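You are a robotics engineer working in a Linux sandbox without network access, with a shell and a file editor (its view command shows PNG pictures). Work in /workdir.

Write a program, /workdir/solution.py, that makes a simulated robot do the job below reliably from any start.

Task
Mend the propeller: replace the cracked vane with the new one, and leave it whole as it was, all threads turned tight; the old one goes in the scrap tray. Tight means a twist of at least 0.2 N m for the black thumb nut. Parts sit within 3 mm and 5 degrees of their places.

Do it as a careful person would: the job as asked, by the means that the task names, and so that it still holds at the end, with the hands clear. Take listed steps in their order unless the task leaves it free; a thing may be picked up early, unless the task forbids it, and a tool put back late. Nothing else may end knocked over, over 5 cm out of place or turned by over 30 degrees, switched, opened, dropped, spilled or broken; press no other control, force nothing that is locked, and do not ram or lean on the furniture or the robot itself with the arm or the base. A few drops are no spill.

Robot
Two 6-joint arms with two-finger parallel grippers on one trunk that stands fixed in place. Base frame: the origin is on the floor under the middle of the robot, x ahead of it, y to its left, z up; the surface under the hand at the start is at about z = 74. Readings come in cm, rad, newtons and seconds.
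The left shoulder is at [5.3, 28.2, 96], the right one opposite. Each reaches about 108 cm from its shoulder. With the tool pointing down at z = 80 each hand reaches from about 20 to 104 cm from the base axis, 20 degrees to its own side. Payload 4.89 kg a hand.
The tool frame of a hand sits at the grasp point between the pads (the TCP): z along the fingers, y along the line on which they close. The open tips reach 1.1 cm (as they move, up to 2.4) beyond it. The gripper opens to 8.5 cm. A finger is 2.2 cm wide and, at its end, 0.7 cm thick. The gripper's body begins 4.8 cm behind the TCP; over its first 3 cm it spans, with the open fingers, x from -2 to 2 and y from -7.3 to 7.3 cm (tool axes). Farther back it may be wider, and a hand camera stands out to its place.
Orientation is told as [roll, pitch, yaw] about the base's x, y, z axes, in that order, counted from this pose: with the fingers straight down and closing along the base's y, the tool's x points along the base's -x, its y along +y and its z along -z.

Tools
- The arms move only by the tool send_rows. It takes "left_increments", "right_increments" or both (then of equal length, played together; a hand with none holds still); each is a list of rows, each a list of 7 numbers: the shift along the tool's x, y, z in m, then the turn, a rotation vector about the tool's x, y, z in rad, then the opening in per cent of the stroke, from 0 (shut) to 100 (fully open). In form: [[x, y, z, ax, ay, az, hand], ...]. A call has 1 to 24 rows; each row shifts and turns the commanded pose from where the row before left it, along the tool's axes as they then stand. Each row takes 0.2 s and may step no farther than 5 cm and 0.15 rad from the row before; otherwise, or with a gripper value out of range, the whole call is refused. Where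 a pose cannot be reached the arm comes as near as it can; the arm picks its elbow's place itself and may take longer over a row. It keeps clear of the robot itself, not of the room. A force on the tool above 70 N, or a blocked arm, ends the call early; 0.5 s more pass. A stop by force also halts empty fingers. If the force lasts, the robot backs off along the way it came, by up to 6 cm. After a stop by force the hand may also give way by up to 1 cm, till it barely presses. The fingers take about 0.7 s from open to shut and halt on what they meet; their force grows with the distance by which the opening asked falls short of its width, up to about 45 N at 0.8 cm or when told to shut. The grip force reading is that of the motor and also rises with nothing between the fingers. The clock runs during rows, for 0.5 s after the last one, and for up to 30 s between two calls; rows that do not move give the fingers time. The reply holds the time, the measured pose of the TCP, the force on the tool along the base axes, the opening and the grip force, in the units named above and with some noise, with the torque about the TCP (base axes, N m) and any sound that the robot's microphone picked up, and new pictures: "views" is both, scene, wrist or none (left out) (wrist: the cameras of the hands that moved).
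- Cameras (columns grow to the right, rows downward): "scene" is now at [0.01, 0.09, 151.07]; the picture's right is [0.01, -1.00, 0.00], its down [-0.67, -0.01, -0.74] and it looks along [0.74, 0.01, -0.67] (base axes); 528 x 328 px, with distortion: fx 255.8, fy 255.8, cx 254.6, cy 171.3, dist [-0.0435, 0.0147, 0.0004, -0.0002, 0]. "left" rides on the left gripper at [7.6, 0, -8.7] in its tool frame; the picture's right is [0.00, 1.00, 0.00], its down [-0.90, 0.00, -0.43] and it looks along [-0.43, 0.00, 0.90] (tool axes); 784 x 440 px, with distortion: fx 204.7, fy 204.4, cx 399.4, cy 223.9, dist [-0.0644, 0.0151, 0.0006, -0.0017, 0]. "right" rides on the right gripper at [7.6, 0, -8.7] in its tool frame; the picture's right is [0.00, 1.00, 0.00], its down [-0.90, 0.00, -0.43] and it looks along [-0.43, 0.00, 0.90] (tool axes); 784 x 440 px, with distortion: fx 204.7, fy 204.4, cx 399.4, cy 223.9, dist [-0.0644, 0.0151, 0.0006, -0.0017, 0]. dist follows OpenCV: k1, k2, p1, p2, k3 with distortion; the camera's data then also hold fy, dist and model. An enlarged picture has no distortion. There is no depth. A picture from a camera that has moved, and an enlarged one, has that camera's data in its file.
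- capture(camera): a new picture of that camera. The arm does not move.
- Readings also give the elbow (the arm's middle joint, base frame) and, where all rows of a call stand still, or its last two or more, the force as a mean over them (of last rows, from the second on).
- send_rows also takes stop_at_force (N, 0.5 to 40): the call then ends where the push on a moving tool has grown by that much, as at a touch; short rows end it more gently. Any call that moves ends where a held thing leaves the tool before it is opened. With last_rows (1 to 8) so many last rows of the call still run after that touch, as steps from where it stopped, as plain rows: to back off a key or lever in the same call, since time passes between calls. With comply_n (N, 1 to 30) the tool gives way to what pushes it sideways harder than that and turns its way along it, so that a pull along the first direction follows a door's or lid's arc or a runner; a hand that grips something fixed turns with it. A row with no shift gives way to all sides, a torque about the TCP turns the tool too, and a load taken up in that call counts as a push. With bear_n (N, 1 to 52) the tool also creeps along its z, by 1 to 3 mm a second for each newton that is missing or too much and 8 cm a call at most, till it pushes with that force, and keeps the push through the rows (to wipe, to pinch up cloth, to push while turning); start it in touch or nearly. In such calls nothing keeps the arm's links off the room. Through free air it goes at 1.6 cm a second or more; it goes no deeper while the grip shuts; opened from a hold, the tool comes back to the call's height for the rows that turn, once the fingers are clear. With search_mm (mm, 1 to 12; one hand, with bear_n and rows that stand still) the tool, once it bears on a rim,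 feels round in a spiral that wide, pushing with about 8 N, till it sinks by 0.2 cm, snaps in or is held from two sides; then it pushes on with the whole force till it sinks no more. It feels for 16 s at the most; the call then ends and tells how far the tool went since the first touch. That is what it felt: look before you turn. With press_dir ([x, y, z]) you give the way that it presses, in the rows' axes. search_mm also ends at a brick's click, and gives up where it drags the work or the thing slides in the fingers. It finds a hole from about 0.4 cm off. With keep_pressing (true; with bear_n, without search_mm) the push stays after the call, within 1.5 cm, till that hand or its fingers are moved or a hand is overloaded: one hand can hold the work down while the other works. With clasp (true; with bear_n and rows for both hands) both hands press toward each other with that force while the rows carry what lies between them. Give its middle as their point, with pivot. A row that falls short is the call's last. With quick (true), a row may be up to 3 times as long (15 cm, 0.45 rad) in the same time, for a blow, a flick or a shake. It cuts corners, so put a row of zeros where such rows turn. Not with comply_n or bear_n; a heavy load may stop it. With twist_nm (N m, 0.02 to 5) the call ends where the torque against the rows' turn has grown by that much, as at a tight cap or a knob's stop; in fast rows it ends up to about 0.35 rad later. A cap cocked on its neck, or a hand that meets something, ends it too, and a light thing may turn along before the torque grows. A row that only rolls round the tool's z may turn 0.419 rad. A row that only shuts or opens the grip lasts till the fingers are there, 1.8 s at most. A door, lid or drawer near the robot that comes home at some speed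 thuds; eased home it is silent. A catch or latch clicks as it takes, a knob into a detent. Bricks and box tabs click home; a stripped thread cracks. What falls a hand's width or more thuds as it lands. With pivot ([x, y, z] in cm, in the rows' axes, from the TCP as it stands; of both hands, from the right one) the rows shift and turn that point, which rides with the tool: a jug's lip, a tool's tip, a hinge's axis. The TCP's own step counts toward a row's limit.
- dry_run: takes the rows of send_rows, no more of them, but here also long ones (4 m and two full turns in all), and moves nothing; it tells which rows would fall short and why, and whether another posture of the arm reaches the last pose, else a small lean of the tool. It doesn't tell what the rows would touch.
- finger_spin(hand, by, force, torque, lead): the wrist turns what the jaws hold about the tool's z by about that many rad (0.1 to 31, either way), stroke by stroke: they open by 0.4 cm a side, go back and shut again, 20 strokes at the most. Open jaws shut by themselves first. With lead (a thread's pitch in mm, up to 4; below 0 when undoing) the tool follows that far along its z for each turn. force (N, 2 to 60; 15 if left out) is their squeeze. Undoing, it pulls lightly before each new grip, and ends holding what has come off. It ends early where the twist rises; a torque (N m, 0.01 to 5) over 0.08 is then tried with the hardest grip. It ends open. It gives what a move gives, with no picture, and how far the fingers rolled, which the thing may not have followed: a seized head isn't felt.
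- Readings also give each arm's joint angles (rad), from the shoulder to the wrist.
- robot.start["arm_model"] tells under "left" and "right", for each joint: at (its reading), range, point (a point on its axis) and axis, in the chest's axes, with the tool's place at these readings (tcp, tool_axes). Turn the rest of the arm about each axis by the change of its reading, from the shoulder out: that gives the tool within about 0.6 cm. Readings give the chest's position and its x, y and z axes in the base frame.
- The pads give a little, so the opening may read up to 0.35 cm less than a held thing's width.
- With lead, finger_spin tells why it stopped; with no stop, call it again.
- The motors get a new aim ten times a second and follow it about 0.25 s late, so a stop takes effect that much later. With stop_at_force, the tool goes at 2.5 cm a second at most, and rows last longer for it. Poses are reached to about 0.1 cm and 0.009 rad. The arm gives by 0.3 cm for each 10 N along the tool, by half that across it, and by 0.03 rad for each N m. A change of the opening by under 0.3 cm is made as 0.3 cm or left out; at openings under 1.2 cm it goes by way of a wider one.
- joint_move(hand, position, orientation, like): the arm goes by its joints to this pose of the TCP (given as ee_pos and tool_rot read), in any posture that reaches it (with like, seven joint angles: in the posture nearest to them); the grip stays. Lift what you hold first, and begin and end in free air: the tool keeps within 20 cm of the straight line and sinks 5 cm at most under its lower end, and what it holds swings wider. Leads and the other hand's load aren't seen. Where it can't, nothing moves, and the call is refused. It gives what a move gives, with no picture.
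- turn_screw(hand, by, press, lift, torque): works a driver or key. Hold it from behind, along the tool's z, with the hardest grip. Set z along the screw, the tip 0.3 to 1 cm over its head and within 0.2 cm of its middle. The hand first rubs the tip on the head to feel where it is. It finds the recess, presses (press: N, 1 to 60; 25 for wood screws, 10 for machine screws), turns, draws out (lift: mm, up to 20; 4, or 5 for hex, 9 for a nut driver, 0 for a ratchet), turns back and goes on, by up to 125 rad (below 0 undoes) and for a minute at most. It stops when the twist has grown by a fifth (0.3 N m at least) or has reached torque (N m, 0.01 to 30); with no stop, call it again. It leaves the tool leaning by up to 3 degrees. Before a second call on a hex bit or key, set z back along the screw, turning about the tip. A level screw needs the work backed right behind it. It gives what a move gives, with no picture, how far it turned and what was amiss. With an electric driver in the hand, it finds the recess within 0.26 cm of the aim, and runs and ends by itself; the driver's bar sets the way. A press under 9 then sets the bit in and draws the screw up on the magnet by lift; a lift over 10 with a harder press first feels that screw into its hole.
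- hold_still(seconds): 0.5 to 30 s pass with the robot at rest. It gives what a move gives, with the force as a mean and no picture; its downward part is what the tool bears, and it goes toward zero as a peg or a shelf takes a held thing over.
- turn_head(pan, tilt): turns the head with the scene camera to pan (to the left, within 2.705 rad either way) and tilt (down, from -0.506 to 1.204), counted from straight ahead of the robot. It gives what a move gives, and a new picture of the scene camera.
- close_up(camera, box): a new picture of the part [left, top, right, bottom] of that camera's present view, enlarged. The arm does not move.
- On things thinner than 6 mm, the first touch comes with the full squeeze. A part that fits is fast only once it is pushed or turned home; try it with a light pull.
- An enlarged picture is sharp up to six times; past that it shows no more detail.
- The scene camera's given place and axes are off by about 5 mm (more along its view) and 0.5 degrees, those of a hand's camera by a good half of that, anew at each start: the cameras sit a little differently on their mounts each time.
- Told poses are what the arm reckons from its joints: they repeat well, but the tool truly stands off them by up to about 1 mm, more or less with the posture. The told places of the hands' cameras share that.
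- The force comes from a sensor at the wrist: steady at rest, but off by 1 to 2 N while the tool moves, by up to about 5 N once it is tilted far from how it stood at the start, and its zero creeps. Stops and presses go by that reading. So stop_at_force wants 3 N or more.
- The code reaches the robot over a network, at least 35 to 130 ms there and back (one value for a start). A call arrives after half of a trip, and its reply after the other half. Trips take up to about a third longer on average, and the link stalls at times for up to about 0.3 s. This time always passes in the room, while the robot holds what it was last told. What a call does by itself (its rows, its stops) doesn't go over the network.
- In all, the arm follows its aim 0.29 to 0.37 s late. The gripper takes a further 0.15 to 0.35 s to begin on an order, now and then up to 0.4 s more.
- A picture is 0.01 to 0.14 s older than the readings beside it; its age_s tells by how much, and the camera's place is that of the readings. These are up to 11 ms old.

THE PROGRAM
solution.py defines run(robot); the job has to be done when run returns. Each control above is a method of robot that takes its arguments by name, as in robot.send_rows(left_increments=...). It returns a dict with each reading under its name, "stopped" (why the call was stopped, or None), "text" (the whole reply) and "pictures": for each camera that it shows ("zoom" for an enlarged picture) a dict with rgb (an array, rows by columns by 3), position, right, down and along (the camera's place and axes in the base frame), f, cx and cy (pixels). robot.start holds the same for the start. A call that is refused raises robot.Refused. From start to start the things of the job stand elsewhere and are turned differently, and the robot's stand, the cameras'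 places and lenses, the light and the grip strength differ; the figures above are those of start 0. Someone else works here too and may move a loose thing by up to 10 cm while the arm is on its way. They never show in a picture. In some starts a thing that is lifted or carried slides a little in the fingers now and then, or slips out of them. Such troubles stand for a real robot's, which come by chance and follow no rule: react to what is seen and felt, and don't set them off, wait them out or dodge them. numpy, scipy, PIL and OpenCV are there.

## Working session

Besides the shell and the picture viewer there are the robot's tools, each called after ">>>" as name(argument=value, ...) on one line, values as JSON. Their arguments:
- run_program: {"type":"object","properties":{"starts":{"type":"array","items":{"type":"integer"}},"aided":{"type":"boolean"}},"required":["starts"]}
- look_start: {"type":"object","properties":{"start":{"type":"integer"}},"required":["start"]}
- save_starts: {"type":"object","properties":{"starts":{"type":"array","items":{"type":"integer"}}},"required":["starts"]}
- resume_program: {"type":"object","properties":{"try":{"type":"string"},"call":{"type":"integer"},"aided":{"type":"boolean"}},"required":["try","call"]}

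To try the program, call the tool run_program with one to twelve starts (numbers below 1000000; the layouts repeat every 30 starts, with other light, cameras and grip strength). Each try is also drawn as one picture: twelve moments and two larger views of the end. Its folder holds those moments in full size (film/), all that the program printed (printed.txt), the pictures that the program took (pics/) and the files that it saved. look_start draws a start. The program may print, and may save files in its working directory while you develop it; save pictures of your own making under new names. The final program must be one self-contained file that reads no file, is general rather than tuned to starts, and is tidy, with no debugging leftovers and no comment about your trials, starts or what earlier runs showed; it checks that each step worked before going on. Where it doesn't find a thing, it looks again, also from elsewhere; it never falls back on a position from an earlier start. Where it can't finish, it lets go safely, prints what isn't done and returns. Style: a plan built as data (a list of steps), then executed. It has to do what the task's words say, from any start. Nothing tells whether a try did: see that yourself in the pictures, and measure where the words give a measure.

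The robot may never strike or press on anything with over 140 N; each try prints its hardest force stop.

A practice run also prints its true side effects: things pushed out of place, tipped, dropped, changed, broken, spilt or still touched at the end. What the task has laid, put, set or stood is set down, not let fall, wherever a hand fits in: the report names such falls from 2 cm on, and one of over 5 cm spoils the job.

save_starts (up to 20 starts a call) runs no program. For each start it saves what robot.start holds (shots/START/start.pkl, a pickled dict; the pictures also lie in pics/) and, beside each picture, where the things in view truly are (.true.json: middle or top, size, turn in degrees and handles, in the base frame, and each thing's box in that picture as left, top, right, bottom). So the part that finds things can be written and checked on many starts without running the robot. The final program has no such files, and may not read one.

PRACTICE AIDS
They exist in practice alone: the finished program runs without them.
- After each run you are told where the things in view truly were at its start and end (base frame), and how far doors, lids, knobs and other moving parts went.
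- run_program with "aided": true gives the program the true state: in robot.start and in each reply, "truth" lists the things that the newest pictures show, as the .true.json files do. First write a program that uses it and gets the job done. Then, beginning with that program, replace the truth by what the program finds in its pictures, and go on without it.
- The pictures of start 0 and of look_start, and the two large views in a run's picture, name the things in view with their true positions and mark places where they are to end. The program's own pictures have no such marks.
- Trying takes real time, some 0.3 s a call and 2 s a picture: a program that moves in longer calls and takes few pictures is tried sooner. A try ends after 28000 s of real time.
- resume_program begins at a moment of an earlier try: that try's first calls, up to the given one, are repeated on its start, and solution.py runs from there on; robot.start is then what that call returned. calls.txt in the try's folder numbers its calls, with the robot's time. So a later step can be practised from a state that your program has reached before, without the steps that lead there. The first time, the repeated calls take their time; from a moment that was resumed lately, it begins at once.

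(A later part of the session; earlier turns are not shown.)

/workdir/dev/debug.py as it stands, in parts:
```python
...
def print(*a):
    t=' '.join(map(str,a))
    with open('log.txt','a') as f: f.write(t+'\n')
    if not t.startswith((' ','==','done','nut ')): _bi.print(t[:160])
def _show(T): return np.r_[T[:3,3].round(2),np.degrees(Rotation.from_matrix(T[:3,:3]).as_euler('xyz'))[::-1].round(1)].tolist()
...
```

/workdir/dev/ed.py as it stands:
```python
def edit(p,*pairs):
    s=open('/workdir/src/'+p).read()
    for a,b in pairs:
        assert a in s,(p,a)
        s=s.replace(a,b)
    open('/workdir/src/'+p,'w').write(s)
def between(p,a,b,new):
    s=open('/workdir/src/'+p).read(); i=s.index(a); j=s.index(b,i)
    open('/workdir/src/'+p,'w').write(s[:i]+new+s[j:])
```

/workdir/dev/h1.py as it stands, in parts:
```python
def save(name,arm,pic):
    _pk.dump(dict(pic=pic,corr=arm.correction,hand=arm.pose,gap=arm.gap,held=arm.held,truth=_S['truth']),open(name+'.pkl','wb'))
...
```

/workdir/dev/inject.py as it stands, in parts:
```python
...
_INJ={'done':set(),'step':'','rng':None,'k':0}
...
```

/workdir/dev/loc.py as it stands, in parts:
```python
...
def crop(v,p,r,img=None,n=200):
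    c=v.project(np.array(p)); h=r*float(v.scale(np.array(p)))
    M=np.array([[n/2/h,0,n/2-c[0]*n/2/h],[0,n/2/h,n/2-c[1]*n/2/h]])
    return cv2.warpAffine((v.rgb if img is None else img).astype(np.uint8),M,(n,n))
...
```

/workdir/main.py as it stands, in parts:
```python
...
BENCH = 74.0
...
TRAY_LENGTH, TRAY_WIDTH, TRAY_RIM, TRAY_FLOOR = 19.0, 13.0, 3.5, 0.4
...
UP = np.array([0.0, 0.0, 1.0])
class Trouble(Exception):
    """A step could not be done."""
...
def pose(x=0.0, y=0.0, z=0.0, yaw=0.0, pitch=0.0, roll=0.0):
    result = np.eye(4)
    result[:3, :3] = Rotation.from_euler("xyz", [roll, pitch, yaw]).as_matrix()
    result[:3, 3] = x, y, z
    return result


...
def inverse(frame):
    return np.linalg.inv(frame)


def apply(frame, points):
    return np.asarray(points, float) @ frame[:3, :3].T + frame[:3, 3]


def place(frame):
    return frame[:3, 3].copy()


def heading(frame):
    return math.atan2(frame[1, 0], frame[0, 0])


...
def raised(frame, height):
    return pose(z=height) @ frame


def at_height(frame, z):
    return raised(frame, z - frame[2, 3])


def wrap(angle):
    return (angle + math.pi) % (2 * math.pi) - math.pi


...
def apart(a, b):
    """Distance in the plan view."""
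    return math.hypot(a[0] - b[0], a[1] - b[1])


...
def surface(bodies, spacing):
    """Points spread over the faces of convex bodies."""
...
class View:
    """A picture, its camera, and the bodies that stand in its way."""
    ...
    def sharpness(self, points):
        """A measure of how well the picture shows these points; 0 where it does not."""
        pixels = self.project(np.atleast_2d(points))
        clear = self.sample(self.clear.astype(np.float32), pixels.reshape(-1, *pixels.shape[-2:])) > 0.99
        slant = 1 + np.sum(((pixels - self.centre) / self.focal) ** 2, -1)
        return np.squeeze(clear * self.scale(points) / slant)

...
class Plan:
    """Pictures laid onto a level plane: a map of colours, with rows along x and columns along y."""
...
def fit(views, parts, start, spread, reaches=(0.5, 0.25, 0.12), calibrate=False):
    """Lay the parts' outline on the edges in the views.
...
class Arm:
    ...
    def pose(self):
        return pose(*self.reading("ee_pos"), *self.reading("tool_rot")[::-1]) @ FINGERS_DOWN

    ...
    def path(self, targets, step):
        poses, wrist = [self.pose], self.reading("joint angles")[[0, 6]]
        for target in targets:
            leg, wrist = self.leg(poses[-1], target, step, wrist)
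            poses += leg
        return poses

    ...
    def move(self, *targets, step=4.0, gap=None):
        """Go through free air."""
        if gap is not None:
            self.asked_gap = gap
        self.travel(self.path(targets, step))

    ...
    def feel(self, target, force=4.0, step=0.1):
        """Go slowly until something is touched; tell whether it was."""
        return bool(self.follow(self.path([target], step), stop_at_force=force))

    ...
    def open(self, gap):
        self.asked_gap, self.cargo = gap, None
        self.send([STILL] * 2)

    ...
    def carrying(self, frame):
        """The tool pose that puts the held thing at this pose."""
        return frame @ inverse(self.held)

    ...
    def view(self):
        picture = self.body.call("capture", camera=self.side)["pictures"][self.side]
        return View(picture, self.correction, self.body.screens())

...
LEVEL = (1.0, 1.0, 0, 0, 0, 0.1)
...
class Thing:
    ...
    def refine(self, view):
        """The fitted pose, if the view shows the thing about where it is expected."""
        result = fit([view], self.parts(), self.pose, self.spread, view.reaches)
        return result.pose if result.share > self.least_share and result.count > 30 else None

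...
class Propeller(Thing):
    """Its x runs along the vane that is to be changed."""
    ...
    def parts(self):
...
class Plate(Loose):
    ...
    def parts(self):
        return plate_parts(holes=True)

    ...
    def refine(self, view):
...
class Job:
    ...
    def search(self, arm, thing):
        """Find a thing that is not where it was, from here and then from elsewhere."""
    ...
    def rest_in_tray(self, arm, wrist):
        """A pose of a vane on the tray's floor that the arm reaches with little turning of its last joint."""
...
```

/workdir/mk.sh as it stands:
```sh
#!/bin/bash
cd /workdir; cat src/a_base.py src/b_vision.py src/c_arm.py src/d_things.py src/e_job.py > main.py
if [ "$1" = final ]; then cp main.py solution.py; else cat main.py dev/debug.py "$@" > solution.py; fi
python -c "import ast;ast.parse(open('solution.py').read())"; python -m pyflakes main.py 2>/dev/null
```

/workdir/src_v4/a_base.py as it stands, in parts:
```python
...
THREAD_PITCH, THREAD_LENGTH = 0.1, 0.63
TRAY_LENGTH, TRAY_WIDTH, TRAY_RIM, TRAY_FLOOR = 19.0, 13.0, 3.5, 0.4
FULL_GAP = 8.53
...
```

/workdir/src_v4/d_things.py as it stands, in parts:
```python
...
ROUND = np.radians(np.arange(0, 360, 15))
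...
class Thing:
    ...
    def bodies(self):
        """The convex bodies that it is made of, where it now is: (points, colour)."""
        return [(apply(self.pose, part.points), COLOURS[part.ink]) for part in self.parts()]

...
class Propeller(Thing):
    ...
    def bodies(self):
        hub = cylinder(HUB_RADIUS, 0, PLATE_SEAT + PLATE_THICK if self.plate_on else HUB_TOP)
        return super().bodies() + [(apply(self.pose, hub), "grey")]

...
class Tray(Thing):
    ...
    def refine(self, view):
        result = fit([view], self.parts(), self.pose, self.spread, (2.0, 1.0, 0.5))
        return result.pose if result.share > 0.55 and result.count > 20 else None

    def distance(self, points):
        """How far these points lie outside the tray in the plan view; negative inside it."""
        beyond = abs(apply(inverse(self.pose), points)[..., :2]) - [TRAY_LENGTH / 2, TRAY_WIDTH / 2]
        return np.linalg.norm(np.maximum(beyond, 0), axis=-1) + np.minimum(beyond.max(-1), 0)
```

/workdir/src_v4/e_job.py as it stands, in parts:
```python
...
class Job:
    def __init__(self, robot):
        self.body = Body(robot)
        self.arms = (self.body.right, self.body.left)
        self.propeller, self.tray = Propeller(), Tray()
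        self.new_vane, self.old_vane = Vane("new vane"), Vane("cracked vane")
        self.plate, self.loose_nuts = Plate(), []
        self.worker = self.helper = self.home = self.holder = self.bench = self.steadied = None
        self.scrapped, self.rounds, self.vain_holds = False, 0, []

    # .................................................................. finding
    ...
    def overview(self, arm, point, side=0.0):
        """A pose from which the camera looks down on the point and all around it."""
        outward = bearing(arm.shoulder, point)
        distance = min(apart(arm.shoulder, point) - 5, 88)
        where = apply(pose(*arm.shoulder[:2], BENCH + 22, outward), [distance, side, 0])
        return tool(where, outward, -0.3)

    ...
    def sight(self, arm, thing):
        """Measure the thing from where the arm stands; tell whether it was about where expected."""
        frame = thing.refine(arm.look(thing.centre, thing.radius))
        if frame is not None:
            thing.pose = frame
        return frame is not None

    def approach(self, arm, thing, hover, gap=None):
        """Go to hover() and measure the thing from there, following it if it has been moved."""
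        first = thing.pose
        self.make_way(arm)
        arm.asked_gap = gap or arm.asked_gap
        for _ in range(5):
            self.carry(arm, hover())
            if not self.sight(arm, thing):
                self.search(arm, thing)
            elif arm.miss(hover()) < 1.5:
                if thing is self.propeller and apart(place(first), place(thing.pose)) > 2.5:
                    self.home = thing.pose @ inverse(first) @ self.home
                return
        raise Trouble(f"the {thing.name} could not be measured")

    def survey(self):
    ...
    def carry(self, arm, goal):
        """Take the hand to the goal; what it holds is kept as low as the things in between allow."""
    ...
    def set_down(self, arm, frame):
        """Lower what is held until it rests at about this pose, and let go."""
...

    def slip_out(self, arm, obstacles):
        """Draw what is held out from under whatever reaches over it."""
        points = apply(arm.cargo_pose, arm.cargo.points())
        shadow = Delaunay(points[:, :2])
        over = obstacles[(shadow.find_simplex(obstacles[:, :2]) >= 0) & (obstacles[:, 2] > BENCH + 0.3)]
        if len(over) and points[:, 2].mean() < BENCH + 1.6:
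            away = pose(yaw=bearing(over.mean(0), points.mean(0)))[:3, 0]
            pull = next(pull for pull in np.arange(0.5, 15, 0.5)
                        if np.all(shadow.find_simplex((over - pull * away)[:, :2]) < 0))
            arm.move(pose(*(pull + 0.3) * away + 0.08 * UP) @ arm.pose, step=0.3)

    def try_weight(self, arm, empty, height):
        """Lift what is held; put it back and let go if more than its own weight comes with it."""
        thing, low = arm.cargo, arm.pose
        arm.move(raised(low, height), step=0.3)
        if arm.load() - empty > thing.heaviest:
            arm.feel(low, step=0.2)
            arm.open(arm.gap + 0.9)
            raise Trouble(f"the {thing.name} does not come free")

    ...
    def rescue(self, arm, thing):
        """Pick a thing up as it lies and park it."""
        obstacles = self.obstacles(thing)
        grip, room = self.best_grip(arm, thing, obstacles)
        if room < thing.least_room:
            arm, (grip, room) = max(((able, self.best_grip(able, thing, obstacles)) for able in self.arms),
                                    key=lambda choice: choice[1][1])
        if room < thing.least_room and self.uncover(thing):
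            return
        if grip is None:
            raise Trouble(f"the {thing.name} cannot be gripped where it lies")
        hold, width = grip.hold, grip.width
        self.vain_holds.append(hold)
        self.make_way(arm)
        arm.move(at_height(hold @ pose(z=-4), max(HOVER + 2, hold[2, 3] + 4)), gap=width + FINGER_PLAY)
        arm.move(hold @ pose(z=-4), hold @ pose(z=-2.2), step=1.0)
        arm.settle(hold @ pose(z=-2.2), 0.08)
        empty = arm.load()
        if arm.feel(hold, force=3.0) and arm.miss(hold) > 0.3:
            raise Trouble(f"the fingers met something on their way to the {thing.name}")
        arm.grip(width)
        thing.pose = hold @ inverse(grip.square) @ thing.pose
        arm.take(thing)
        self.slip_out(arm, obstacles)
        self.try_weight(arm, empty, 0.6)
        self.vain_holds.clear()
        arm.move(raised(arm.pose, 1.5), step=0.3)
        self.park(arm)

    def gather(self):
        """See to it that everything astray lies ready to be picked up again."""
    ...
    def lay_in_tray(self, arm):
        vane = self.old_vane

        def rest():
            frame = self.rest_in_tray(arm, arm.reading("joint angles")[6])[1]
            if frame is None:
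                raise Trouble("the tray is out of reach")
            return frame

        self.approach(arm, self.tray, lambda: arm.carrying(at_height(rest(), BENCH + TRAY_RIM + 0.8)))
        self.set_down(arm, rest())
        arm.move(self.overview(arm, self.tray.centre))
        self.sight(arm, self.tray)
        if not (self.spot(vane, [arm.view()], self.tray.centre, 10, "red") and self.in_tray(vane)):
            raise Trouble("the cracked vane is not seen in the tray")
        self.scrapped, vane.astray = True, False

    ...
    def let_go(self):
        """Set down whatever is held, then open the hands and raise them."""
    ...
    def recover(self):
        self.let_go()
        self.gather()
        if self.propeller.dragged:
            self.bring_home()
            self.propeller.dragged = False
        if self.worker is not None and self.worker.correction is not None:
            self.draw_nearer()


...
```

View /tmp/m.png

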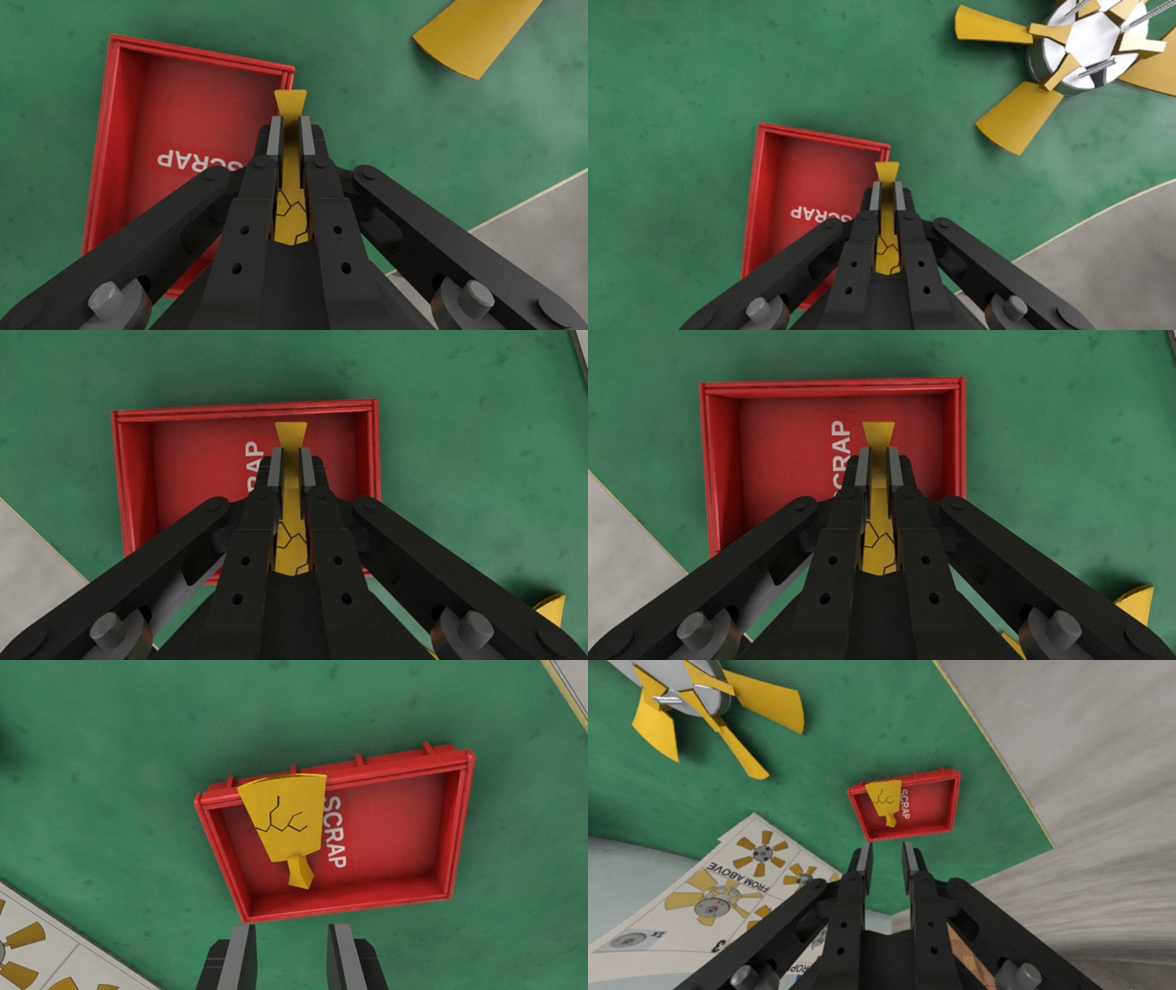

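```bash
cd /workdir && python - <<'E'
import glob,json,os,numpy as np
from PIL import Image
d='runs/033_start158/'
fs=sorted(glob.glob(d+'film/*.png'))
print([os.path.basename(f) for f in fs], Image.open(fs[0]).size)
print(' '.join(os.path.basename(f)[:-4].replace('_zoom','') for f in sorted(glob.glob(d+'pics/*.png'))))
ims=[Image.open(f).convert('RGB') for f in fs]
w,h=ims[0].size
M=Image.new('RGB',(4*300,3*200))
for k,i in enumerate(ims): M.paste(i.crop((int(w*.3),int(h*.2),int(w*.85),int(h*.75))).resize((300,200)),((k%4)*300,(k//4)*200))
M.save('/tmp/m.png')
E
```

```text
['00_0s.png', '01_42s.png', '02_83s.png', '03_132s.png', '04_191s.png', '05_273s.png', '06_433s.png', '07_598s.png', '08_779s.png', '09_915s.png', '10_1072s.png', '11_1245s.png'] (640, 400)
000_left 000_right 000_scene 004_right 005_left 009 011 012 013 014 015 016 020 023 025 028 032 035 037 040 044 051 052 080_right 090 094 095 119_right 132 135 140 141 165_right 173 179 188_right 196 199 201 202 205 207 209 210 220_right 230 232 234 238 240 242 244 246 253 254_right 265 271 275 283 284_left 288 294 298 299 301 302 312 315 317 330 332 334 335 339 341 343 344 356_right 365 367 369 372 375 377 379 380_right 382 384 393 394 401 407 408 413 414 417 422 423 444 445 450 451_right 453 460 461 466 467 469 474 475 494 495 497 504 505 511 512 515 516 535 536 538 539 556 557 573 574 592 593 606 607 621 622 638 640 641 642 643 644 645
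```

View /tmp/m.png

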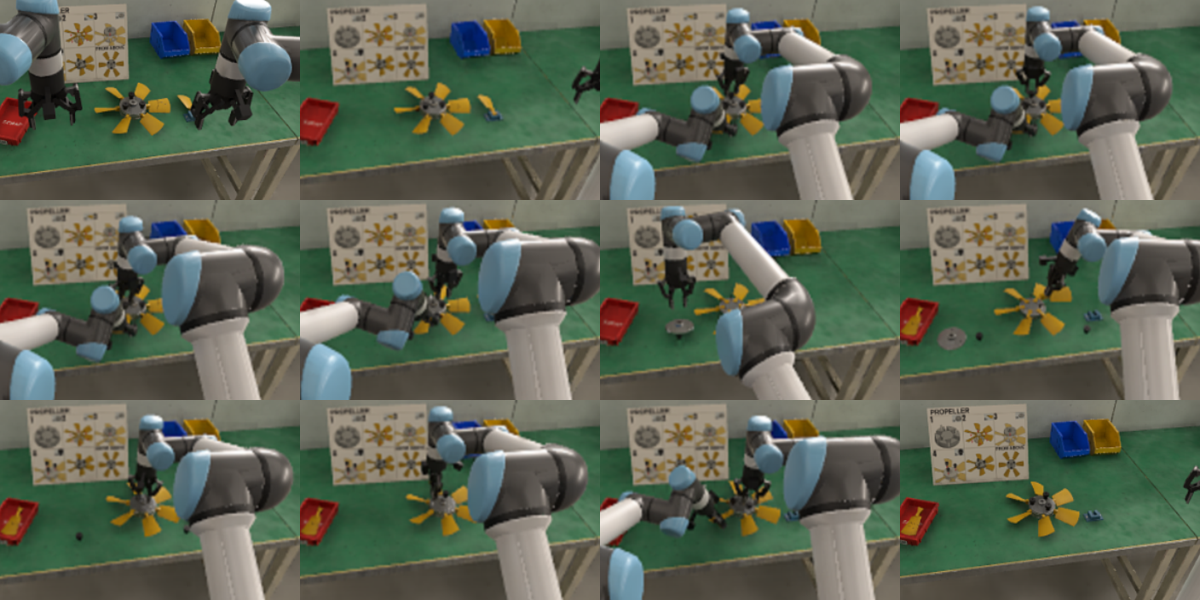

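```bash
cd /workdir && python - <<'E'
import glob,json,os,numpy as np
from PIL import Image, ImageDraw
d='runs/033_start158/pics/'
ns=[315,317,330,335,343,356,365,377,379,380,382,384,393,445,450,451]
M=Image.new('RGB',(4*392,4*220))
for k,n in enumerate(ns):
    f=glob.glob(d+'%03d_*.png'%n)[0]; i=Image.open(f).convert('RGB').resize((392,220)); ImageDraw.Draw(i).text((3,3),str(n),fill='white'); M.paste(i,((k%4)*392,(k//4)*220))
M.save('/tmp/m.png')
E
```

```text
(no output)
```

View /tmp/m.png

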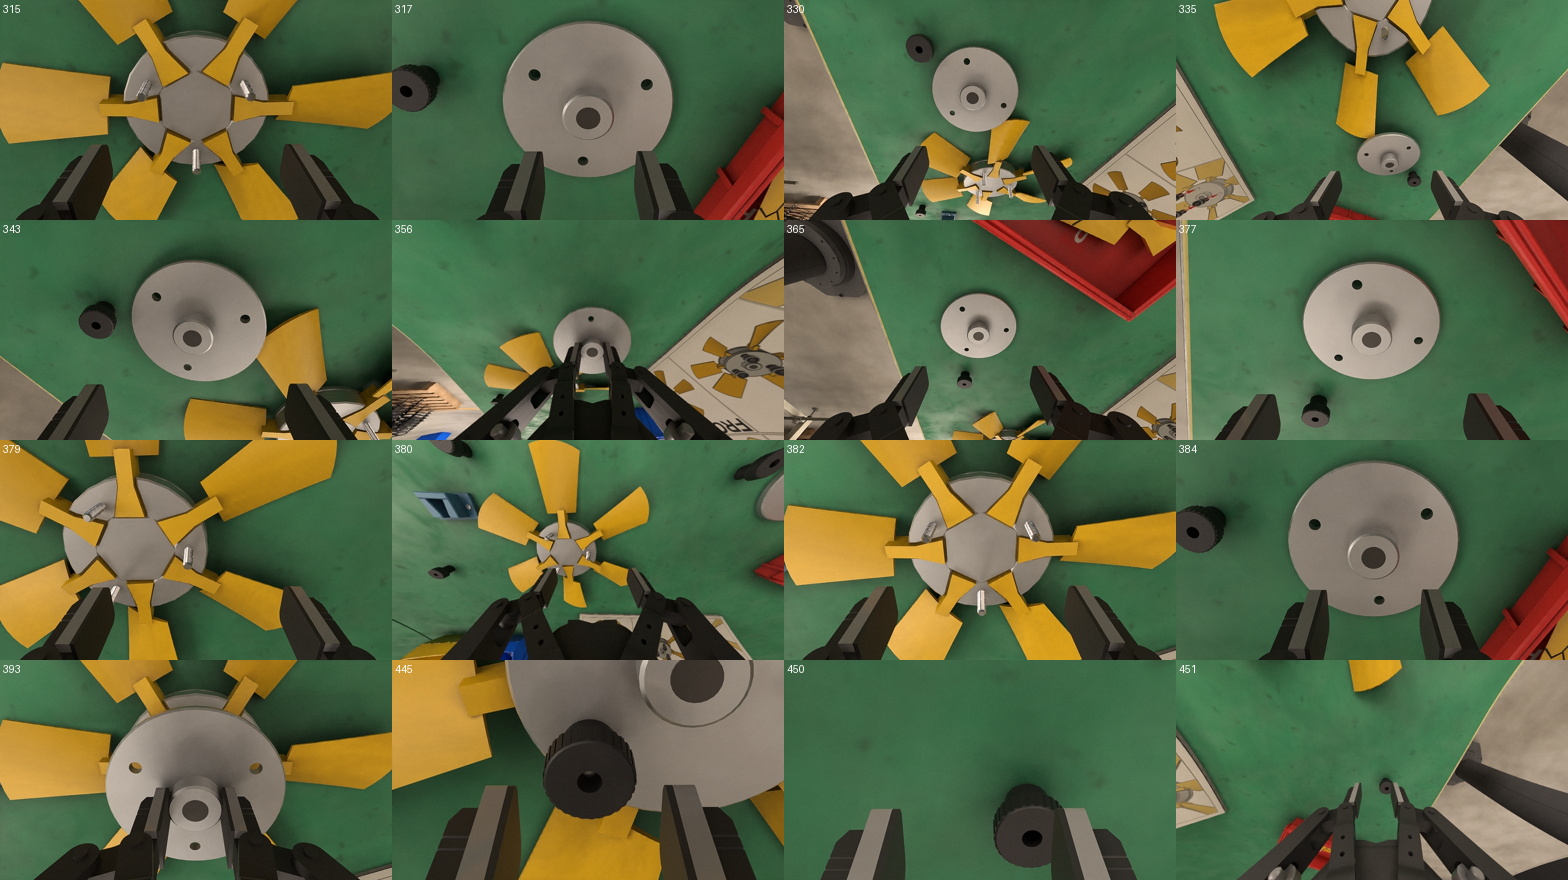

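```bash
cd /workdir && cat > dev/t16.py <<'E'
import sys,glob,json
sys.path.insert(0,'/workdir')
from main import *
from PIL import Image
def load(run,n):
    f=glob.glob(f'/workdir/runs/{run}/pics/%03d_*.png'%n)[0]; j=json.load(open(f[:-4]+'.json'))
    j=j.get('camera',j) if isinstance(j.get('camera'),dict) else j
    p=dict(j); p['rgb']=np.array(Image.open(f).convert('RGB')); return p
if __name__=='__main__':
    print({k:v for k,v in load('033_start158',330).items() if k!='rgb'})
    for n in (315,330,332,334,335,339,341,343,344,356,365,367,369,379,380,382):
        v=View(load('033_start158',n)); P=Propeller(); P.plate_on=False; P.clamped=False; P.nut_rise={}
        best=None
        for x,y in ((88.5,-28.1),(88.5,-30),(88.4,-31.7)):
            for yaw in (-34,-42,-50,-58,-66):
                r=fit([v],P.parts(),pose(x,y,74,math.radians(yaw)),LEVEL,(1.5,0.8,0.4,0.2))
                if best is None or r.share>best.share: best=r
        print(n,place(best.pose)[:2].round(1),round(math.degrees(heading(best.pose))),round(best.share,2),best.count)
E
python dev/t16.py
```

```text
{'position': [82.01, -1.93, 91.7], 'right': [0.9855, 0.1694, 0.0016], 'down': [0.1346, -0.7886, 0.6], 'along': [0.103, -0.5911, -0.8001], 'f': 297.0, 'cx': 390.1, 'cy': 246.3, 'age_s': 0.021}
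315 [ 88.4 -27.9] -90 0.95 636
330 [ 88.6 -27.6] -30 0.85 564
332 [ 88.4 -27.8] -30 0.89 634
334 [ 88.5 -28.1] -30 0.99 184
335 [ 88.5 -28. ] -30 0.98 365
339 [ 88.5 -28.1] -31 1.0 50
341 [ 88.5 -27.8] -30 0.81 224
343 [ 88.7 -27.8] -30 0.67 334
344 [ 88.7 -27.7] -30 0.62 646
356 [ 88.9 -31.9] -59 0.38 473
365 [ 88.9 -31.4] -59 0.91 149
367 [ 88.8 -32. ] -59 1.0 28
369 [ 88.5 -28.1] -34 0.0 0
379 [ 88.7 -32.1] -59 0.91 636
380 [ 88.7 -32.1] -59 0.93 631
382 [ 88.8 -32.1] -59 0.95 629
```

```bash
cd /workdir && python - <<'E'
exec(open('dev/ed.py').read())
edit('d_things.py',('''        result = fit([view], self.parts(), self.pose, self.spread, (2.0, 1.0, 0.5))
        return result.pose if result.share > 0.55 and result.count > 20 else None
''','''        """Lay the tray, any way round, so that the sight lines to red meet it and those to the bench do not."""
        plan, eye = Plan([view], self.centre, 22, BENCH + TRAY_RIM, 2.0), place(view.camera)
        red, plain = plan.colour["red"], plan.colour["red"] | plan.colour["green"]
        if red.sum() < 0.25 * TRAY_LENGTH * TRAY_WIDTH * plan.scale ** 2:
            return None
        depths = np.linspace(1, (eye[2] - BENCH) / (eye[2] - plan.z), 4)
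        lines = eye + depths[:, None, None] * (plan.points[plain] - eye)

        def misses(values):
            beyond = Tray(pose(*values[:2], BENCH, values[2])).distance(lines).min(0)
            return np.maximum(np.where(red[plain], beyond, -beyond), 0)

        starts = [[*plan.points[red].mean(0)[:2], heading(self.pose) + turn] for turn in ROUND[:12:3]]
        best = min((least_squares(misses, start, loss="cauchy") for start in starts), key=lambda trial: trial.cost)
        return pose(*best.x[:2], BENCH, best.x[2]) if np.sum(best.fun > 0.8) < 0.06 * red.sum() else None
'''))
edit('e_job.py',
('''        self.scrapped, self.rounds, self.vain_holds = False, 0, []
''','''        self.scrapped = self.upset = False
        self.rounds, self.vain_holds = 0, []
'''),
('''                if thing is self.propeller and apart(place(first), place(thing.pose)) > 2.5:
                    self.home = thing.pose @ inverse(first) @ self.home
                return
        raise Trouble(f"the {thing.name} could not be measured")
''','''                if thing is self.propeller:
                    self.review_home(first)
                return
        raise Trouble(f"the {thing.name} could not be measured")

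    def review_home(self, expected):
        """The propeller belongs where someone else has put it, but not where a mishap has left it."""
        if not self.upset and apart(place(expected), place(self.propeller.pose)) > 2.5:
            self.home = self.propeller.pose @ inverse(expected) @ self.home
        self.upset = False
'''),
('''        self.let_go()
        self.gather()
''','''        self.upset = True
        self.let_go()
        self.gather()
'''),
('''        self.slip_out(arm, obstacles)
''','''        self.upset = True
        self.slip_out(arm)
'''),
('''        self.set_down(arm, rest())
        arm.move(self.overview(arm, self.tray.centre))
        self.sight(arm, self.tray)
''','''        frame = rest()
        self.carry(arm, at_height(arm.carrying(frame), arm.pose[2, 3]))
        if arm.feel(raised(arm.carrying(frame), 0.8), step=0.3):
            raise Trouble("the cracked vane met something on its way into the tray")
        self.set_down(arm, frame)
        self.approach(arm, self.tray, lambda: self.overview(arm, self.tray.centre))
'''))
between('e_job.py','    def slip_out(self','    def try_weight(self','''    def slip_out(self, arm):
        """Draw what is held by the shortest way out from under the blades that reach over it."""
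        points = apply(arm.cargo_pose, arm.cargo.points())
        if points[:, 2].mean() < BENCH + 1.6:
            shadow, blades = Delaunay(points[:, :2]), surface([body for body, _ in self.propeller.bodies()], 0.4)
            for pull, yaw in itertools.product(np.arange(0, 9, 0.5), ROUND):
                away = pose(yaw=yaw)[:3, 0]
                if np.all(shadow.find_simplex((blades - pull * away)[:, :2]) < 0):
                    if pull:
                        arm.move(pose(*(pull + 0.3) * away + 0.08 * UP) @ arm.pose, step=0.3)
                    return

''')
E
./mk.sh; grep -n "def slip_out" -A14 src/e_job.py | head -20; cat dev/debug.py | head -120; cat dev/x_par.py; cat dev/inject.py
```

```text
355:    def slip_out(self, arm):
356-        """Draw what is held by the shortest way out from under the blades that reach over it."""
357-        points = apply(arm.cargo_pose, arm.cargo.points())
358-        if points[:, 2].mean() < BENCH + 1.6:
359-            shadow, blades = Delaunay(points[:, :2]), surface([body for body, _ in self.propeller.bodies()], 0.4)
360-            for pull, yaw in itertools.product(np.arange(0, 9, 0.5), ROUND):
361-                away = pose(yaw=yaw)[:3, 0]
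362-                if np.all(shadow.find_simplex((blades - pull * away)[:, :2]) < 0):
363-                    if pull:
364-                        arm.move(pose(*(pull + 0.3) * away + 0.08 * UP) @ arm.pose, step=0.3)
365-                    return
366-
367-    def try_weight(self, arm, empty, height):
368-        """Lift what is held; put it back and let go if more than its own weight comes with it."""
369-        thing, low = arm.cargo, arm.pose


# ===== development wrapper =====
import pickle as _pk, sys as _sys, time as _time
_T0=_time.process_time()
import builtins as _bi
def print(*a):
    t=' '.join(map(str,a))
    with open('log.txt','a') as f: f.write(t+'\n')
    if not t.startswith((' ','==','done','nut ')): _bi.print(t[:160])
def _show(T): return np.r_[T[:3,3].round(2),np.degrees(Rotation.from_matrix(T[:3,:3]).as_euler('xyz'))[::-1].round(1)].tolist()
_S={'n':0,'body':None,'truth':{}}
_call=Body.call
def _dcall(self,control,**kw):
    _S['n']+=1; _S['body']=self
    if self.readings['clock']>globals().get('LIMIT',1e9): raise SystemExit('time guard')
    r=_call(self,control,**kw)
    if r.get('stopped'):
        side='left' if 'left_increments' in kw else 'right'
        print('      #%d t%.0f STOP %s %s F%s'%(_S['n'],self.readings['clock'],r['stopped'][:100].split(';')[0],r.get(side+'_ee_pos'),r.get(side+'_ft_force')))
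    for k,v in r.items():
        if ('sound' in k or 'heard' in k or 'out of reach' in k or 'short' in k): print('      #%d %s: %s'%(_S['n'],k,v))
    for l in r.get('text','').split('\n'):
        if any(w in l for w in ('thud','crack','click','microphone')) and 'cracked vane' not in l: print('      #%d TEXT %s'%(_S['n'],l[:200]))
    if r.get('truth'): _S['truth']=[t for t in r['truth'] if 'centre' in t]
    return r
Body.call=_dcall
_fit=fit
def _near(p):
    if not _S['truth']: return ''
    t=min(_S['truth'],key=lambda t:np.linalg.norm(np.array(t['centre'])-p)); return ' | %s %s %s t%s'%(t['name'][-9:],t['centre'],t['yaw'],t['tilt'])
def fit(views,parts,start,spread,*a,**k):
    r=_fit(views,parts,start,spread,*a,**k)
    if _S.get('quiet'): return r
    who=_sys._getframe(1); name=who.f_code.co_name+':'+getattr(who.f_locals.get('self'),'name','')
    pts=np.concatenate([p.points for p in parts]); mid=apply(r.pose,(pts.max(0)+pts.min(0))/2)
    print('    #%d t%.0f fit %s %s sh %.2f n %d'%(_S['n'],_S['body'].readings['clock'],name,_show(r.pose),r.share,r.count)+_near(mid)+(' corr %s'%untwist(r.correction).round(4).tolist() if k.get('calibrate') else ''))
    return r
_match=Plan.match
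def _dmatch(self,*a):
    r=_match(self,*a); print('    #%d match %s %.2f %s'%(_S['n'],_sys._getframe(1).f_locals.get('thing',Thing).name,r[0],None if r[1] is None else _show(r[1])[:4])); return r
Plan.match=_dmatch
_cs=Job.crack_shares
def _dcs(self,arm):
    r=_cs(self,arm); print('    cracks',r.round(4).tolist()); return r
Job.crack_shares=_dcs
_settle=Arm.settle
def _dsettle(self,target,within,tries=5):
    n=_S['n']; _settle(self,target,within,tries); print('      #%d settle %d calls, off %s'%(_S['n'],_S['n']-n,(place(self.pose)-place(target)).round(2).tolist()))
Arm.settle=_dsettle
_roll=Arm.roll
def _droll(self,angle,gap,*a,**k):
    r=_roll(self,angle,gap,*a,**k)
    if gap==0: print('      #%d roll %.2f p %s F %s Tz %s gap %.2f'%(_S['n'],angle,self.reading('ee_pos').tolist(),self.reading('ft_force').tolist(),self.reading('ft_torque')[2],self.gap))
    return r
Arm.roll=_droll
_load=Arm.load
def _dload(self):
    r=_load(self); print('      load %.2f'%r); return r
Arm.load=_dload
_carry=carry_out
def _state(job):
    import copy
    d={k:v for k,v in job.__dict__.items() if k not in ('body','arms','worker','helper')}
    def plain(v):
        if isinstance(v,(Thing,Plan)): return ('obj',type(v).__name__,{a:b for a,b in v.__dict__.items()})
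        if isinstance(v,list): return [plain(x) for x in v]
        return v
    d={k:plain(v) for k,v in d.items()}
    return dict(job=d,worker=job.worker and job.worker.side,arms={a.side:dict(correction=a.correction,asked_gap=a.asked_gap) for a in job.arms},n=_S['n'],start=job.body.robot.start)
def carry_out(job,step):
    i=[k for k,s in enumerate(PLAN) if s is step][0]
    print('== step %d %s  (call %d, t %.0f, cpu %.0f)'%(i,step.title,_S['n'],job.body.readings['clock'],_time.process_time()-_T0))
    st=_state(job)
    if i>0: st['start']=None
    if i>1: st['job']['bench']=None
    _pk.dump(st,open('state%02d.pkl'%i,'wb'))
    return _carry(job,step)
_locate=Job.locate
_vr=Job.views_round
def _dvr(self,arm,point,radius):
    v=_vr(self,arm,point,radius); _S.setdefault('views',[]).append(v); return v
Job.views_round=_dvr
def _dlocate(self,arm,thing):
    _S['views']=[]; before=thing.pose; _S['quiet']=True; t0=_time.process_time()
    plain=None
    try: plain=_locate(self,arm,thing); return plain
    finally:
        _S['quiet']=False
        T=[t for t in _S['truth'] if t['name'][-4:]==thing.name[-4:]]
        pts=thing.points(); mid=apply(thing.pose,(pts.max(0)+pts.min(0))/2)
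        t=min(T,key=lambda t:np.linalg.norm(np.array(t['centre'])-mid)) if T else None
        print('  LOC #%d %s mid %s tilt %.0f r %.1f cpu %.0f | %s'%(_S['n'],thing.name+' '+str(plain),mid.round(1).tolist(),np.degrees(tilt(thing.pose)),apart(mid,self.propeller.centre),_time.process_time()-t0,t and (t['centre'],t['tilt'],round(float(np.linalg.norm(t['centre']-mid)),2))))
        for vs in _S['views']:
            for v in vs: v.inks={}
        _pk.dump(dict(views=[[dict(v.__dict__,rgb=v.rgb.astype(np.uint8)) for v in vs] for vs in _S['views']],kind=type(thing).__name__,name=thing.name,before=before,after=thing.pose,known=self.surroundings(thing),truth=_S['truth'],open=self.bench.colour['open']),open('loc%03d.pkl'%_S['n'],'wb'))
Job.locate=_dlocate
_bg=Job.best_grip
def _dbg(self,arm,thing,obstacles):
    r=_bg(self,arm,thing,obstacles); print('  GRIP',r[0] and (_show(r[0].hold@FINGERS_DOWN),r[0].width,round(r[0].drawback,2),round(float(r[1]),2))); return r
Job.best_grip=_dbg

_mo=Job.make_out
def _dmo(self,arm,thing,radius,distance):
    r=_mo(self,arm,thing,radius,distance); print('    make_out %.2f %s'%(r,_show(thing.pose))); return r
Job.make_out=_dmo
_drag=Job.drag
def _ddrag(self,shift,turn=0.0):
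    print('  DRAG',np.round(shift,1).tolist(),round(turn,2)); return _drag(self,shift,turn)
Job.drag=_ddrag
SEED,CHANCE,LAST,LIMIT=0,1.0,'tighten nut 1',2700

# ===== emulated slips =====
_INJ={'done':set(),'step':'','rng':None,'k':0}
_carry2=carry_out
def carry_out(job,step):
    _INJ['step']=step.title; _INJ['job']=job
    if _INJ['rng'] is None: _INJ['rng']=np.random.default_rng(int(abs(job.body.robot.start['right_ee_pos'][0]*1000))+SEED)
    _INJ['r']=_INJ['rng'].uniform(0,1); _INJ['on']=_INJ['rng'].uniform()<CHANCE
    if step.title==LAST: return False
    return _carry2(job,step)
_travel=Arm.travel
def _itravel(self,poses):
    key=_INJ['step']
    if self.cargo is not None and _INJ['on'] and key not in _INJ['done'] and len(poses)>4 and apart(place(poses[0]),place(poses[-1]))>5:
        th=self.cargo; hub=_INJ['job'].propeller.centre
        r=np.array([apart(apply(p@self.held,th.middle),hub) for p in poses])
        idx=np.nonzero(r<(16 if isinstance(th,Nut) else 20))[0]
        if isinstance(th,Vane) and _INJ['r']*10%1<0.25: idx=np.arange(len(poses))
        if len(idx):
            i=int(np.clip(idx[int(_INJ['r']*len(idx))],1,len(poses)-1)); _INJ['done'].add(key)
            rows=[]
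            ps=poses[:i+3]
            for k,(a,b) in enumerate(zip(ps,ps[1:])):
                row=untwist(inverse(a)@b); rows.append([*map(float,row[:3]/100),*map(float,row[3:]),0.0 if k<i-2 else 100*(th.width+0.9)/FULL_GAP])
            rows+=[[0.0]*6+[rows[-1][6]]]*2
            cut=max(0,len(rows)-20)
            for part in (rows[:cut][:24],rows[:cut][24:],rows[cut:]):
                if part: self.body.call('send_rows',**{self.side+'_increments':part})
            print('INJECT %s r=%.1f'%(th.name,r[i]))
            self.body.call('hold_still',seconds=1.0)
            self.send([STILL]*3); self.send([STILL]*3)
    return _travel(self,poses)
Arm.travel=_itravel
```

```bash
cd /workdir && cat > dev/t17.py <<'E'
import sys,glob,json,re,time,os
sys.path[:0]=['/workdir','/workdir/dev']
from main import *
from t16 import load
from multiprocessing import Pool
T={}
for f in glob.glob('/workdir/shots/*/pics/*.true.json'):
    for t in json.load(open(f))['things']:
        if t['name']=='scrap tray' and 'centre' in t: T[int(f.split('/')[3])%30]=pose(*t['centre'][:2],74,math.radians(t['yaw']))
def one(run):
    s=int(re.search(r'start(\d+)',run)[1]); rng=np.random.default_rng(s); out=[]
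    for f in sorted(glob.glob(f'/workdir/runs/{run}/pics/*.png')):
        n=int(os.path.basename(f).split('_')[0])
        if n==0 or n>330: continue
        true=T[s%30] if not(s==144 and n>204) else pose(78.7,23,74,math.radians(50))
        v=View(load(run,n))
        if apply(inverse(v.camera),place(true))[2]<5 or not v.sharpness(place(true)): continue
        for k in range(2):
            a=rng.uniform(0,6.3); d=10*rng.uniform()**.5
            tr=Tray(pose(d*math.cos(a),d*math.sin(a))@true@pose(yaw=rng.uniform(-3,3))); t0=time.process_time(); r=tr.refine(v)
            out.append((s,n,f[-8:-4],round(float(v.camera[2,3]-74)),round(apart(place(v.camera),place(true))),None if r is None else (round(apart(place(r),place(true)),2),round(math.degrees(wrap(2*(heading(r)-heading(true)))/2),1)),round(time.process_time()-t0,2)))
    return out
if __name__=='__main__':
    print(len(T))
    runs=[os.path.basename(r) for r in sorted(glob.glob('/workdir/runs/03[123]_*'))]
    R=sum(Pool(8).map(one,runs),[])
    for name,sel in (('near',[r for r in R if r[4]<14]),('mid',[r for r in R if 14<=r[4]<26]),('far',[r for r in R if r[4]>=26])):
        ok=np.array([r[5] for r in sel if r[5]]); print(name,len(sel),'none',len(sel)-len(ok),'pos',np.percentile(ok[:,0],[50,90,100]),'yaw',np.percentile(abs(ok[:,1]),[50,90,100]),'cpu',max(r[6] for r in sel))
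        print([r[:6] for r in sel if (r[5] is None and name!='far') or r[5] and (r[5][0]>1.2 or abs(r[5][1])>5)][:14])
    print([r[1:6] for r in R if r[0]==144 and 204<r[1]<222])
E
OMP_NUM_THREADS=1 python dev/t17.py
```

```text
26multiprocessing.pool.RemoteTraceback: 
"""
Traceback (most recent call last):
  File "/workdir/dev/t17.py", line 15, in one
    true=T[s%30] if not(s==144 and n>204) else pose(78.7,23,74,math.radians(50))
         ~^^^^^^
KeyError: 16
"""

The above exception was the direct cause of the following exception:

Traceback (most recent call last):
  File "/workdir/dev/t17.py", line 26, in <module>
    R=sum(Pool(8).map(one,runs),[])
          ~~~~~~~~~~~^^^^^^^^^^
KeyError: 16
```

```bash
cd /workdir && python - <<'E'
s=open('dev/t17.py').read()
s=s.replace("def one(run):","T[16]=pose(78.4,37.2,74,math.radians(-65))\ndef one(run):").replace("out=[]\n","out=[]\n    if s%30 not in T: return out\n")
open('dev/t17.py','w').write(s)
E
OMP_NUM_THREADS=1 python dev/t17.py
```

```text
27
near 106 none 0 pos [0.6  0.92 1.23] yaw [89.6 89.9 90. ] cpu 0.9
[(120, 214, 'zoom', 19, 7, (0.99, 89.2)), (120, 214, 'zoom', 19, 7, (1.01, 89.5)), (121, 4, 'left', 35, 11, (0.27, 89.9)), (121, 4, 'left', 35, 11, (0.27, 89.8)), (121, 207, 'zoom', 19, 6, (0.76, -89.9)), (121, 207, 'zoom', 19, 6, (0.95, 89.7)), (122, 210, 'zoom', 19, 7, (0.56, 89.5)), (122, 210, 'zoom', 19, 7, (0.74, 89.4)), (123, 206, 'zoom', 19, 7, (0.74, 89.6)), (123, 206, 'zoom', 19, 7, (0.5, 89.8)), (124, 4, 'left', 35, 11, (0.15, -89.9)), (124, 4, 'left', 35, 11, (0.15, -89.8)), (124, 216, 'zoom', 18, 10, (0.28, 89.6)), (124, 216, 'zoom', 18, 10, (0.25, 89.9))]
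mid 184 none 0 pos [0.38  0.697 0.95 ] yaw [89.7 89.9 90. ] cpu 1.32
[(120, 4, 'left', 35, 24, (0.33, 89.6)), (120, 4, 'left', 35, 24, (0.33, 89.2)), (120, 220, 'zoom', 28, 15, (0.34, 89.4)), (120, 220, 'zoom', 28, 15, (0.35, 89.5)), (120, 221, 'left', 28, 15, (0.4, 89.5)), (120, 221, 'left', 28, 15, (0.42, 89.4)), (121, 214, 'zoom', 28, 15, (0.23, -89.9)), (121, 214, 'zoom', 28, 15, (0.19, 89.9)), (121, 215, 'left', 28, 15, (0.23, 89.8)), (121, 215, 'left', 28, 15, (0.27, -89.9)), (122, 4, 'left', 35, 23, (0.27, 89.8)), (122, 4, 'left', 35, 23, (0.27, 89.3)), (122, 217, 'zoom', 28, 15, (0.13, 89.8)), (122, 217, 'zoom', 28, 15, (0.11, 89.8))]
far 300 none 18 pos [0.79 1.57 6.13] yaw [88.7 89.8 90. ] cpu 2.28
[(120, 3, 'ight', 35, 62, (1.34, 89.4)), (120, 3, 'ight', 35, 62, (1.27, 87.7)), (120, 184, 'ight', 17, 51, (1.57, -86.2)), (120, 184, 'ight', 17, 51, (1.6, 85.2)), (121, 3, 'ight', 35, 48, (1.3, 86.9)), (121, 3, 'ight', 35, 48, (1.33, 86.7)), (121, 79, 'ight', 16, 41, (0.38, 87.0)), (121, 79, 'ight', 16, 41, (0.66, -89.7)), (121, 117, 'ight', 16, 36, (0.37, 87.6)), (121, 117, 'ight', 16, 36, (0.6, 84.3)), (122, 3, 'ight', 35, 61, (0.45, -89.5)), (122, 3, 'ight', 35, 61, (0.3, 88.7)), (122, 80, 'left', 16, 30, (0.23, -88.4)), (122, 80, 'left', 16, 30, (0.23, 89.8))]
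[(206, 'zoom', 19, 11, (0.76, 88.4)), (206, 'zoom', 19, 11, (0.71, 88.7)), (207, 'ight', 19, 11, (0.81, 87.7)), (207, 'ight', 19, 11, (0.69, 89.3)), (210, 'zoom', 19, 7, (0.66, 89.7)), (210, 'zoom', 19, 7, (0.66, -90.0)), (212, 'zoom', 19, 5, (0.7, 89.8)), (212, 'zoom', 19, 5, (0.81, 89.8)), (220, 'zoom', 28, 20, (0.53, 89.6)), (220, 'zoom', 28, 20, (0.59, 89.7)), (221, 'ight', 28, 20, (0.63, 89.7)), (221, 'ight', 28, 20, (0.63, 89.6))]
```

```bash
cd /workdir && sed -i "s/math.radians(t\['yaw'\])/math.radians(t['yaw']+90)/; s/math.radians(-65)/math.radians(25)/; s/math.radians(50)/math.radians(140)/" dev/t17.py && grep -h -o '"name": "scrap tray", "centre[^}]*' shots/0/pics/000_scene.true.json; python - <<'E'
import json
print([t for t in json.load(open('/workdir/shots/0/pics/000_scene.true.json'))['things'] if 'tray' in t['name']])
E
cat > dev/t18.py <<'E'
import sys
sys.path[:0]=['/workdir','/workdir/dev']
from t17 import *
D=[]
for run,n in (('031_start120',214),('031_start121',207),('031_start121',214),('031_start122',210),('031_start123',206),('031_start124',4),('031_start120',220),('031_start121',4),('031_start122',4)):
    s=int(run[-3:]); v=View(load(run,n)); true=T[s%30]
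    plan,eye=Plan([v],place(true),18,BENCH+TRAY_RIM,4.0),place(v.camera)
    red=plan.colour['red']; plain=red|plan.colour['green']; D.append((true,eye,plan.points[plain],red[plain]))
def misses(p):
    L,W,H,Lb,Wb=p; out=[]
    for true,eye,pts,red in D:
        b=[]
        for u in np.linspace(0,1,4):
            z=BENCH+H*(1-u); q=eye+(pts-eye)*(eye[2]-z)/(eye[2]-BENCH-TRAY_RIM)
            b.append((abs(apply(inverse(true),q)[:,:2])-[(L+(Lb-L)*u)/2,(W+(Wb-W)*u)/2]).max(1))
        b=np.min(b,0); out.append(np.maximum(np.where(red,b,-b),0))
    return np.concatenate(out)
r=least_squares(misses,[19,13,3.5,19,13],loss='cauchy'); print(r.x.round(2),r.cost,0.5*np.sum(np.log1p(misses([19,13,3.5,19,13])**2)))
E
python dev/t18.py
```

```text
"name": "scrap tray", "centre": [84.4, 40.5, 75.7], "size": [13.0, 19.0, 3.5], "yaw": -113.0, "tilt": 0, "foot_top_z": [74.0, 77.5], "box": [137, 151, 191, 191]
[{'name': 'scrap tray', 'top': [84.4, 40.5, 74.4], 'size': [12.0, 18.0], 'yaw': -113.0}, {'name': 'scrap tray', 'centre': [84.4, 40.5, 75.7], 'size': [13.0, 19.0, 3.5], 'yaw': -113.0, 'tilt': 0, 'foot_top_z': [74.0, 77.5], 'box': [137, 151, 191, 191]}]
[20.35 14.44  3.17 19.97 12.8 ] 2.149729966758766 127.26335252083929
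```

```bash
cd /workdir && python - <<'E'
exec(open('dev/ed.py').read())
edit('a_base.py',("TRAY_LENGTH, TRAY_WIDTH, TRAY_RIM, TRAY_FLOOR = 19.0, 13.0, 3.5, 0.4","TRAY_LENGTH, TRAY_WIDTH, TRAY_RIM, TRAY_FLOOR, TRAY_LIP = 19.0, 13.0, 3.5, 0.4, 0.5"))
edit('d_things.py',(".distance(lines).min(0)\n",".distance(lines).min(0) - TRAY_LIP\n"))
E
./mk.sh; OMP_NUM_THREADS=1 python dev/t17.py
```

```text
27
near 106 none 0 pos [0.365 0.565 0.91 ] yaw [0.5  1.15 2.3 ] cpu 1.16
[]
mid 184 none 0 pos [0.375 0.62  0.98 ] yaw [0.5  1.67 4.3 ] cpu 1.38
[]
far 300 none 18 pos [0.555 1.57  5.83 ] yaw [ 1.   3.3 88.6] cpu 2.03
[(120, 184, 'ight', 17, 51, (1.49, -0.9)), (120, 184, 'ight', 17, 51, (1.91, -3.3)), (123, 3, 'ight', 35, 54, (1.48, -1.9)), (123, 3, 'ight', 35, 54, (1.55, 0.1)), (123, 178, 'ight', 17, 42, (5.83, 80.0)), (123, 178, 'ight', 17, 42, (5.07, -88.6)), (124, 8, 'zoom', 28, 39, (3.86, 87.5)), (124, 161, 'ight', 16, 33, (4.21, 69.0)), (127, 179, 'ight', 17, 44, (1.52, 0.8)), (127, 179, 'ight', 17, 44, (1.45, 0.3)), (128, 79, 'ight', 16, 50, (1.43, -0.1)), (128, 79, 'ight', 16, 50, (1.41, 77.8)), (128, 118, 'ight', 16, 46, (1.25, 1.7)), (128, 118, 'ight', 16, 46, (1.29, 0.0))]
[(206, 'zoom', 19, 11, (0.45, 0.6)), (206, 'zoom', 19, 11, (0.37, -0.5)), (207, 'ight', 19, 11, (0.24, -0.6)), (207, 'ight', 19, 11, (0.33, -0.2)), (210, 'zoom', 19, 7, (0.46, 0.4)), (210, 'zoom', 19, 7, (0.52, 0.8)), (212, 'zoom', 19, 5, (0.32, 0.8)), (212, 'zoom', 19, 5, (0.29, -0.2)), (220, 'zoom', 28, 20, (0.3, -0.2)), (220, 'zoom', 28, 20, (0.45, -0.4)), (221, 'ight', 28, 20, (0.52, -0.2)), (221, 'ight', 28, 20, (0.5, -0.2))]
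```

```bash
cd /workdir && cat > dev/x_par.py <<'E'
SEED,CHANCE,LAST,LIMIT=3,0.7,'tighten nut 1',2900
E
cat > dev/x_tray.py <<'E'

_lay=Job.lay_in_tray
def _ilay(self,arm):
    if 'tray' not in _INJ['done']:
        _INJ['done'].add('tray'); r=_INJ['rng']; a=r.uniform(0,6.3); d=r.uniform(5,10)
        fake=pose(d*math.cos(a),d*math.sin(a))@self.tray.pose@pose(yaw=r.uniform(-.5,.5)); real=self.tray.pose; self.tray.pose=fake
        if self.rest_in_tray(arm,0.0)[1] is None: self.tray.pose=real
        else: print('  FAKE TRAY',_show(fake),_show(real))
    return _lay(self,arm)
Job.lay_in_tray=_ilay
_so=Job.slip_out
def _dso(self,arm):
    a=place(arm.pose); _so(self,arm); print('  SLIPOUT',arm.cargo.name,(place(arm.pose)-a).round(1).tolist())
Job.slip_out=_dso
E
./mk.sh dev/x_par.py dev/inject.py dev/x_tray.py
```

```text
(no output)
```

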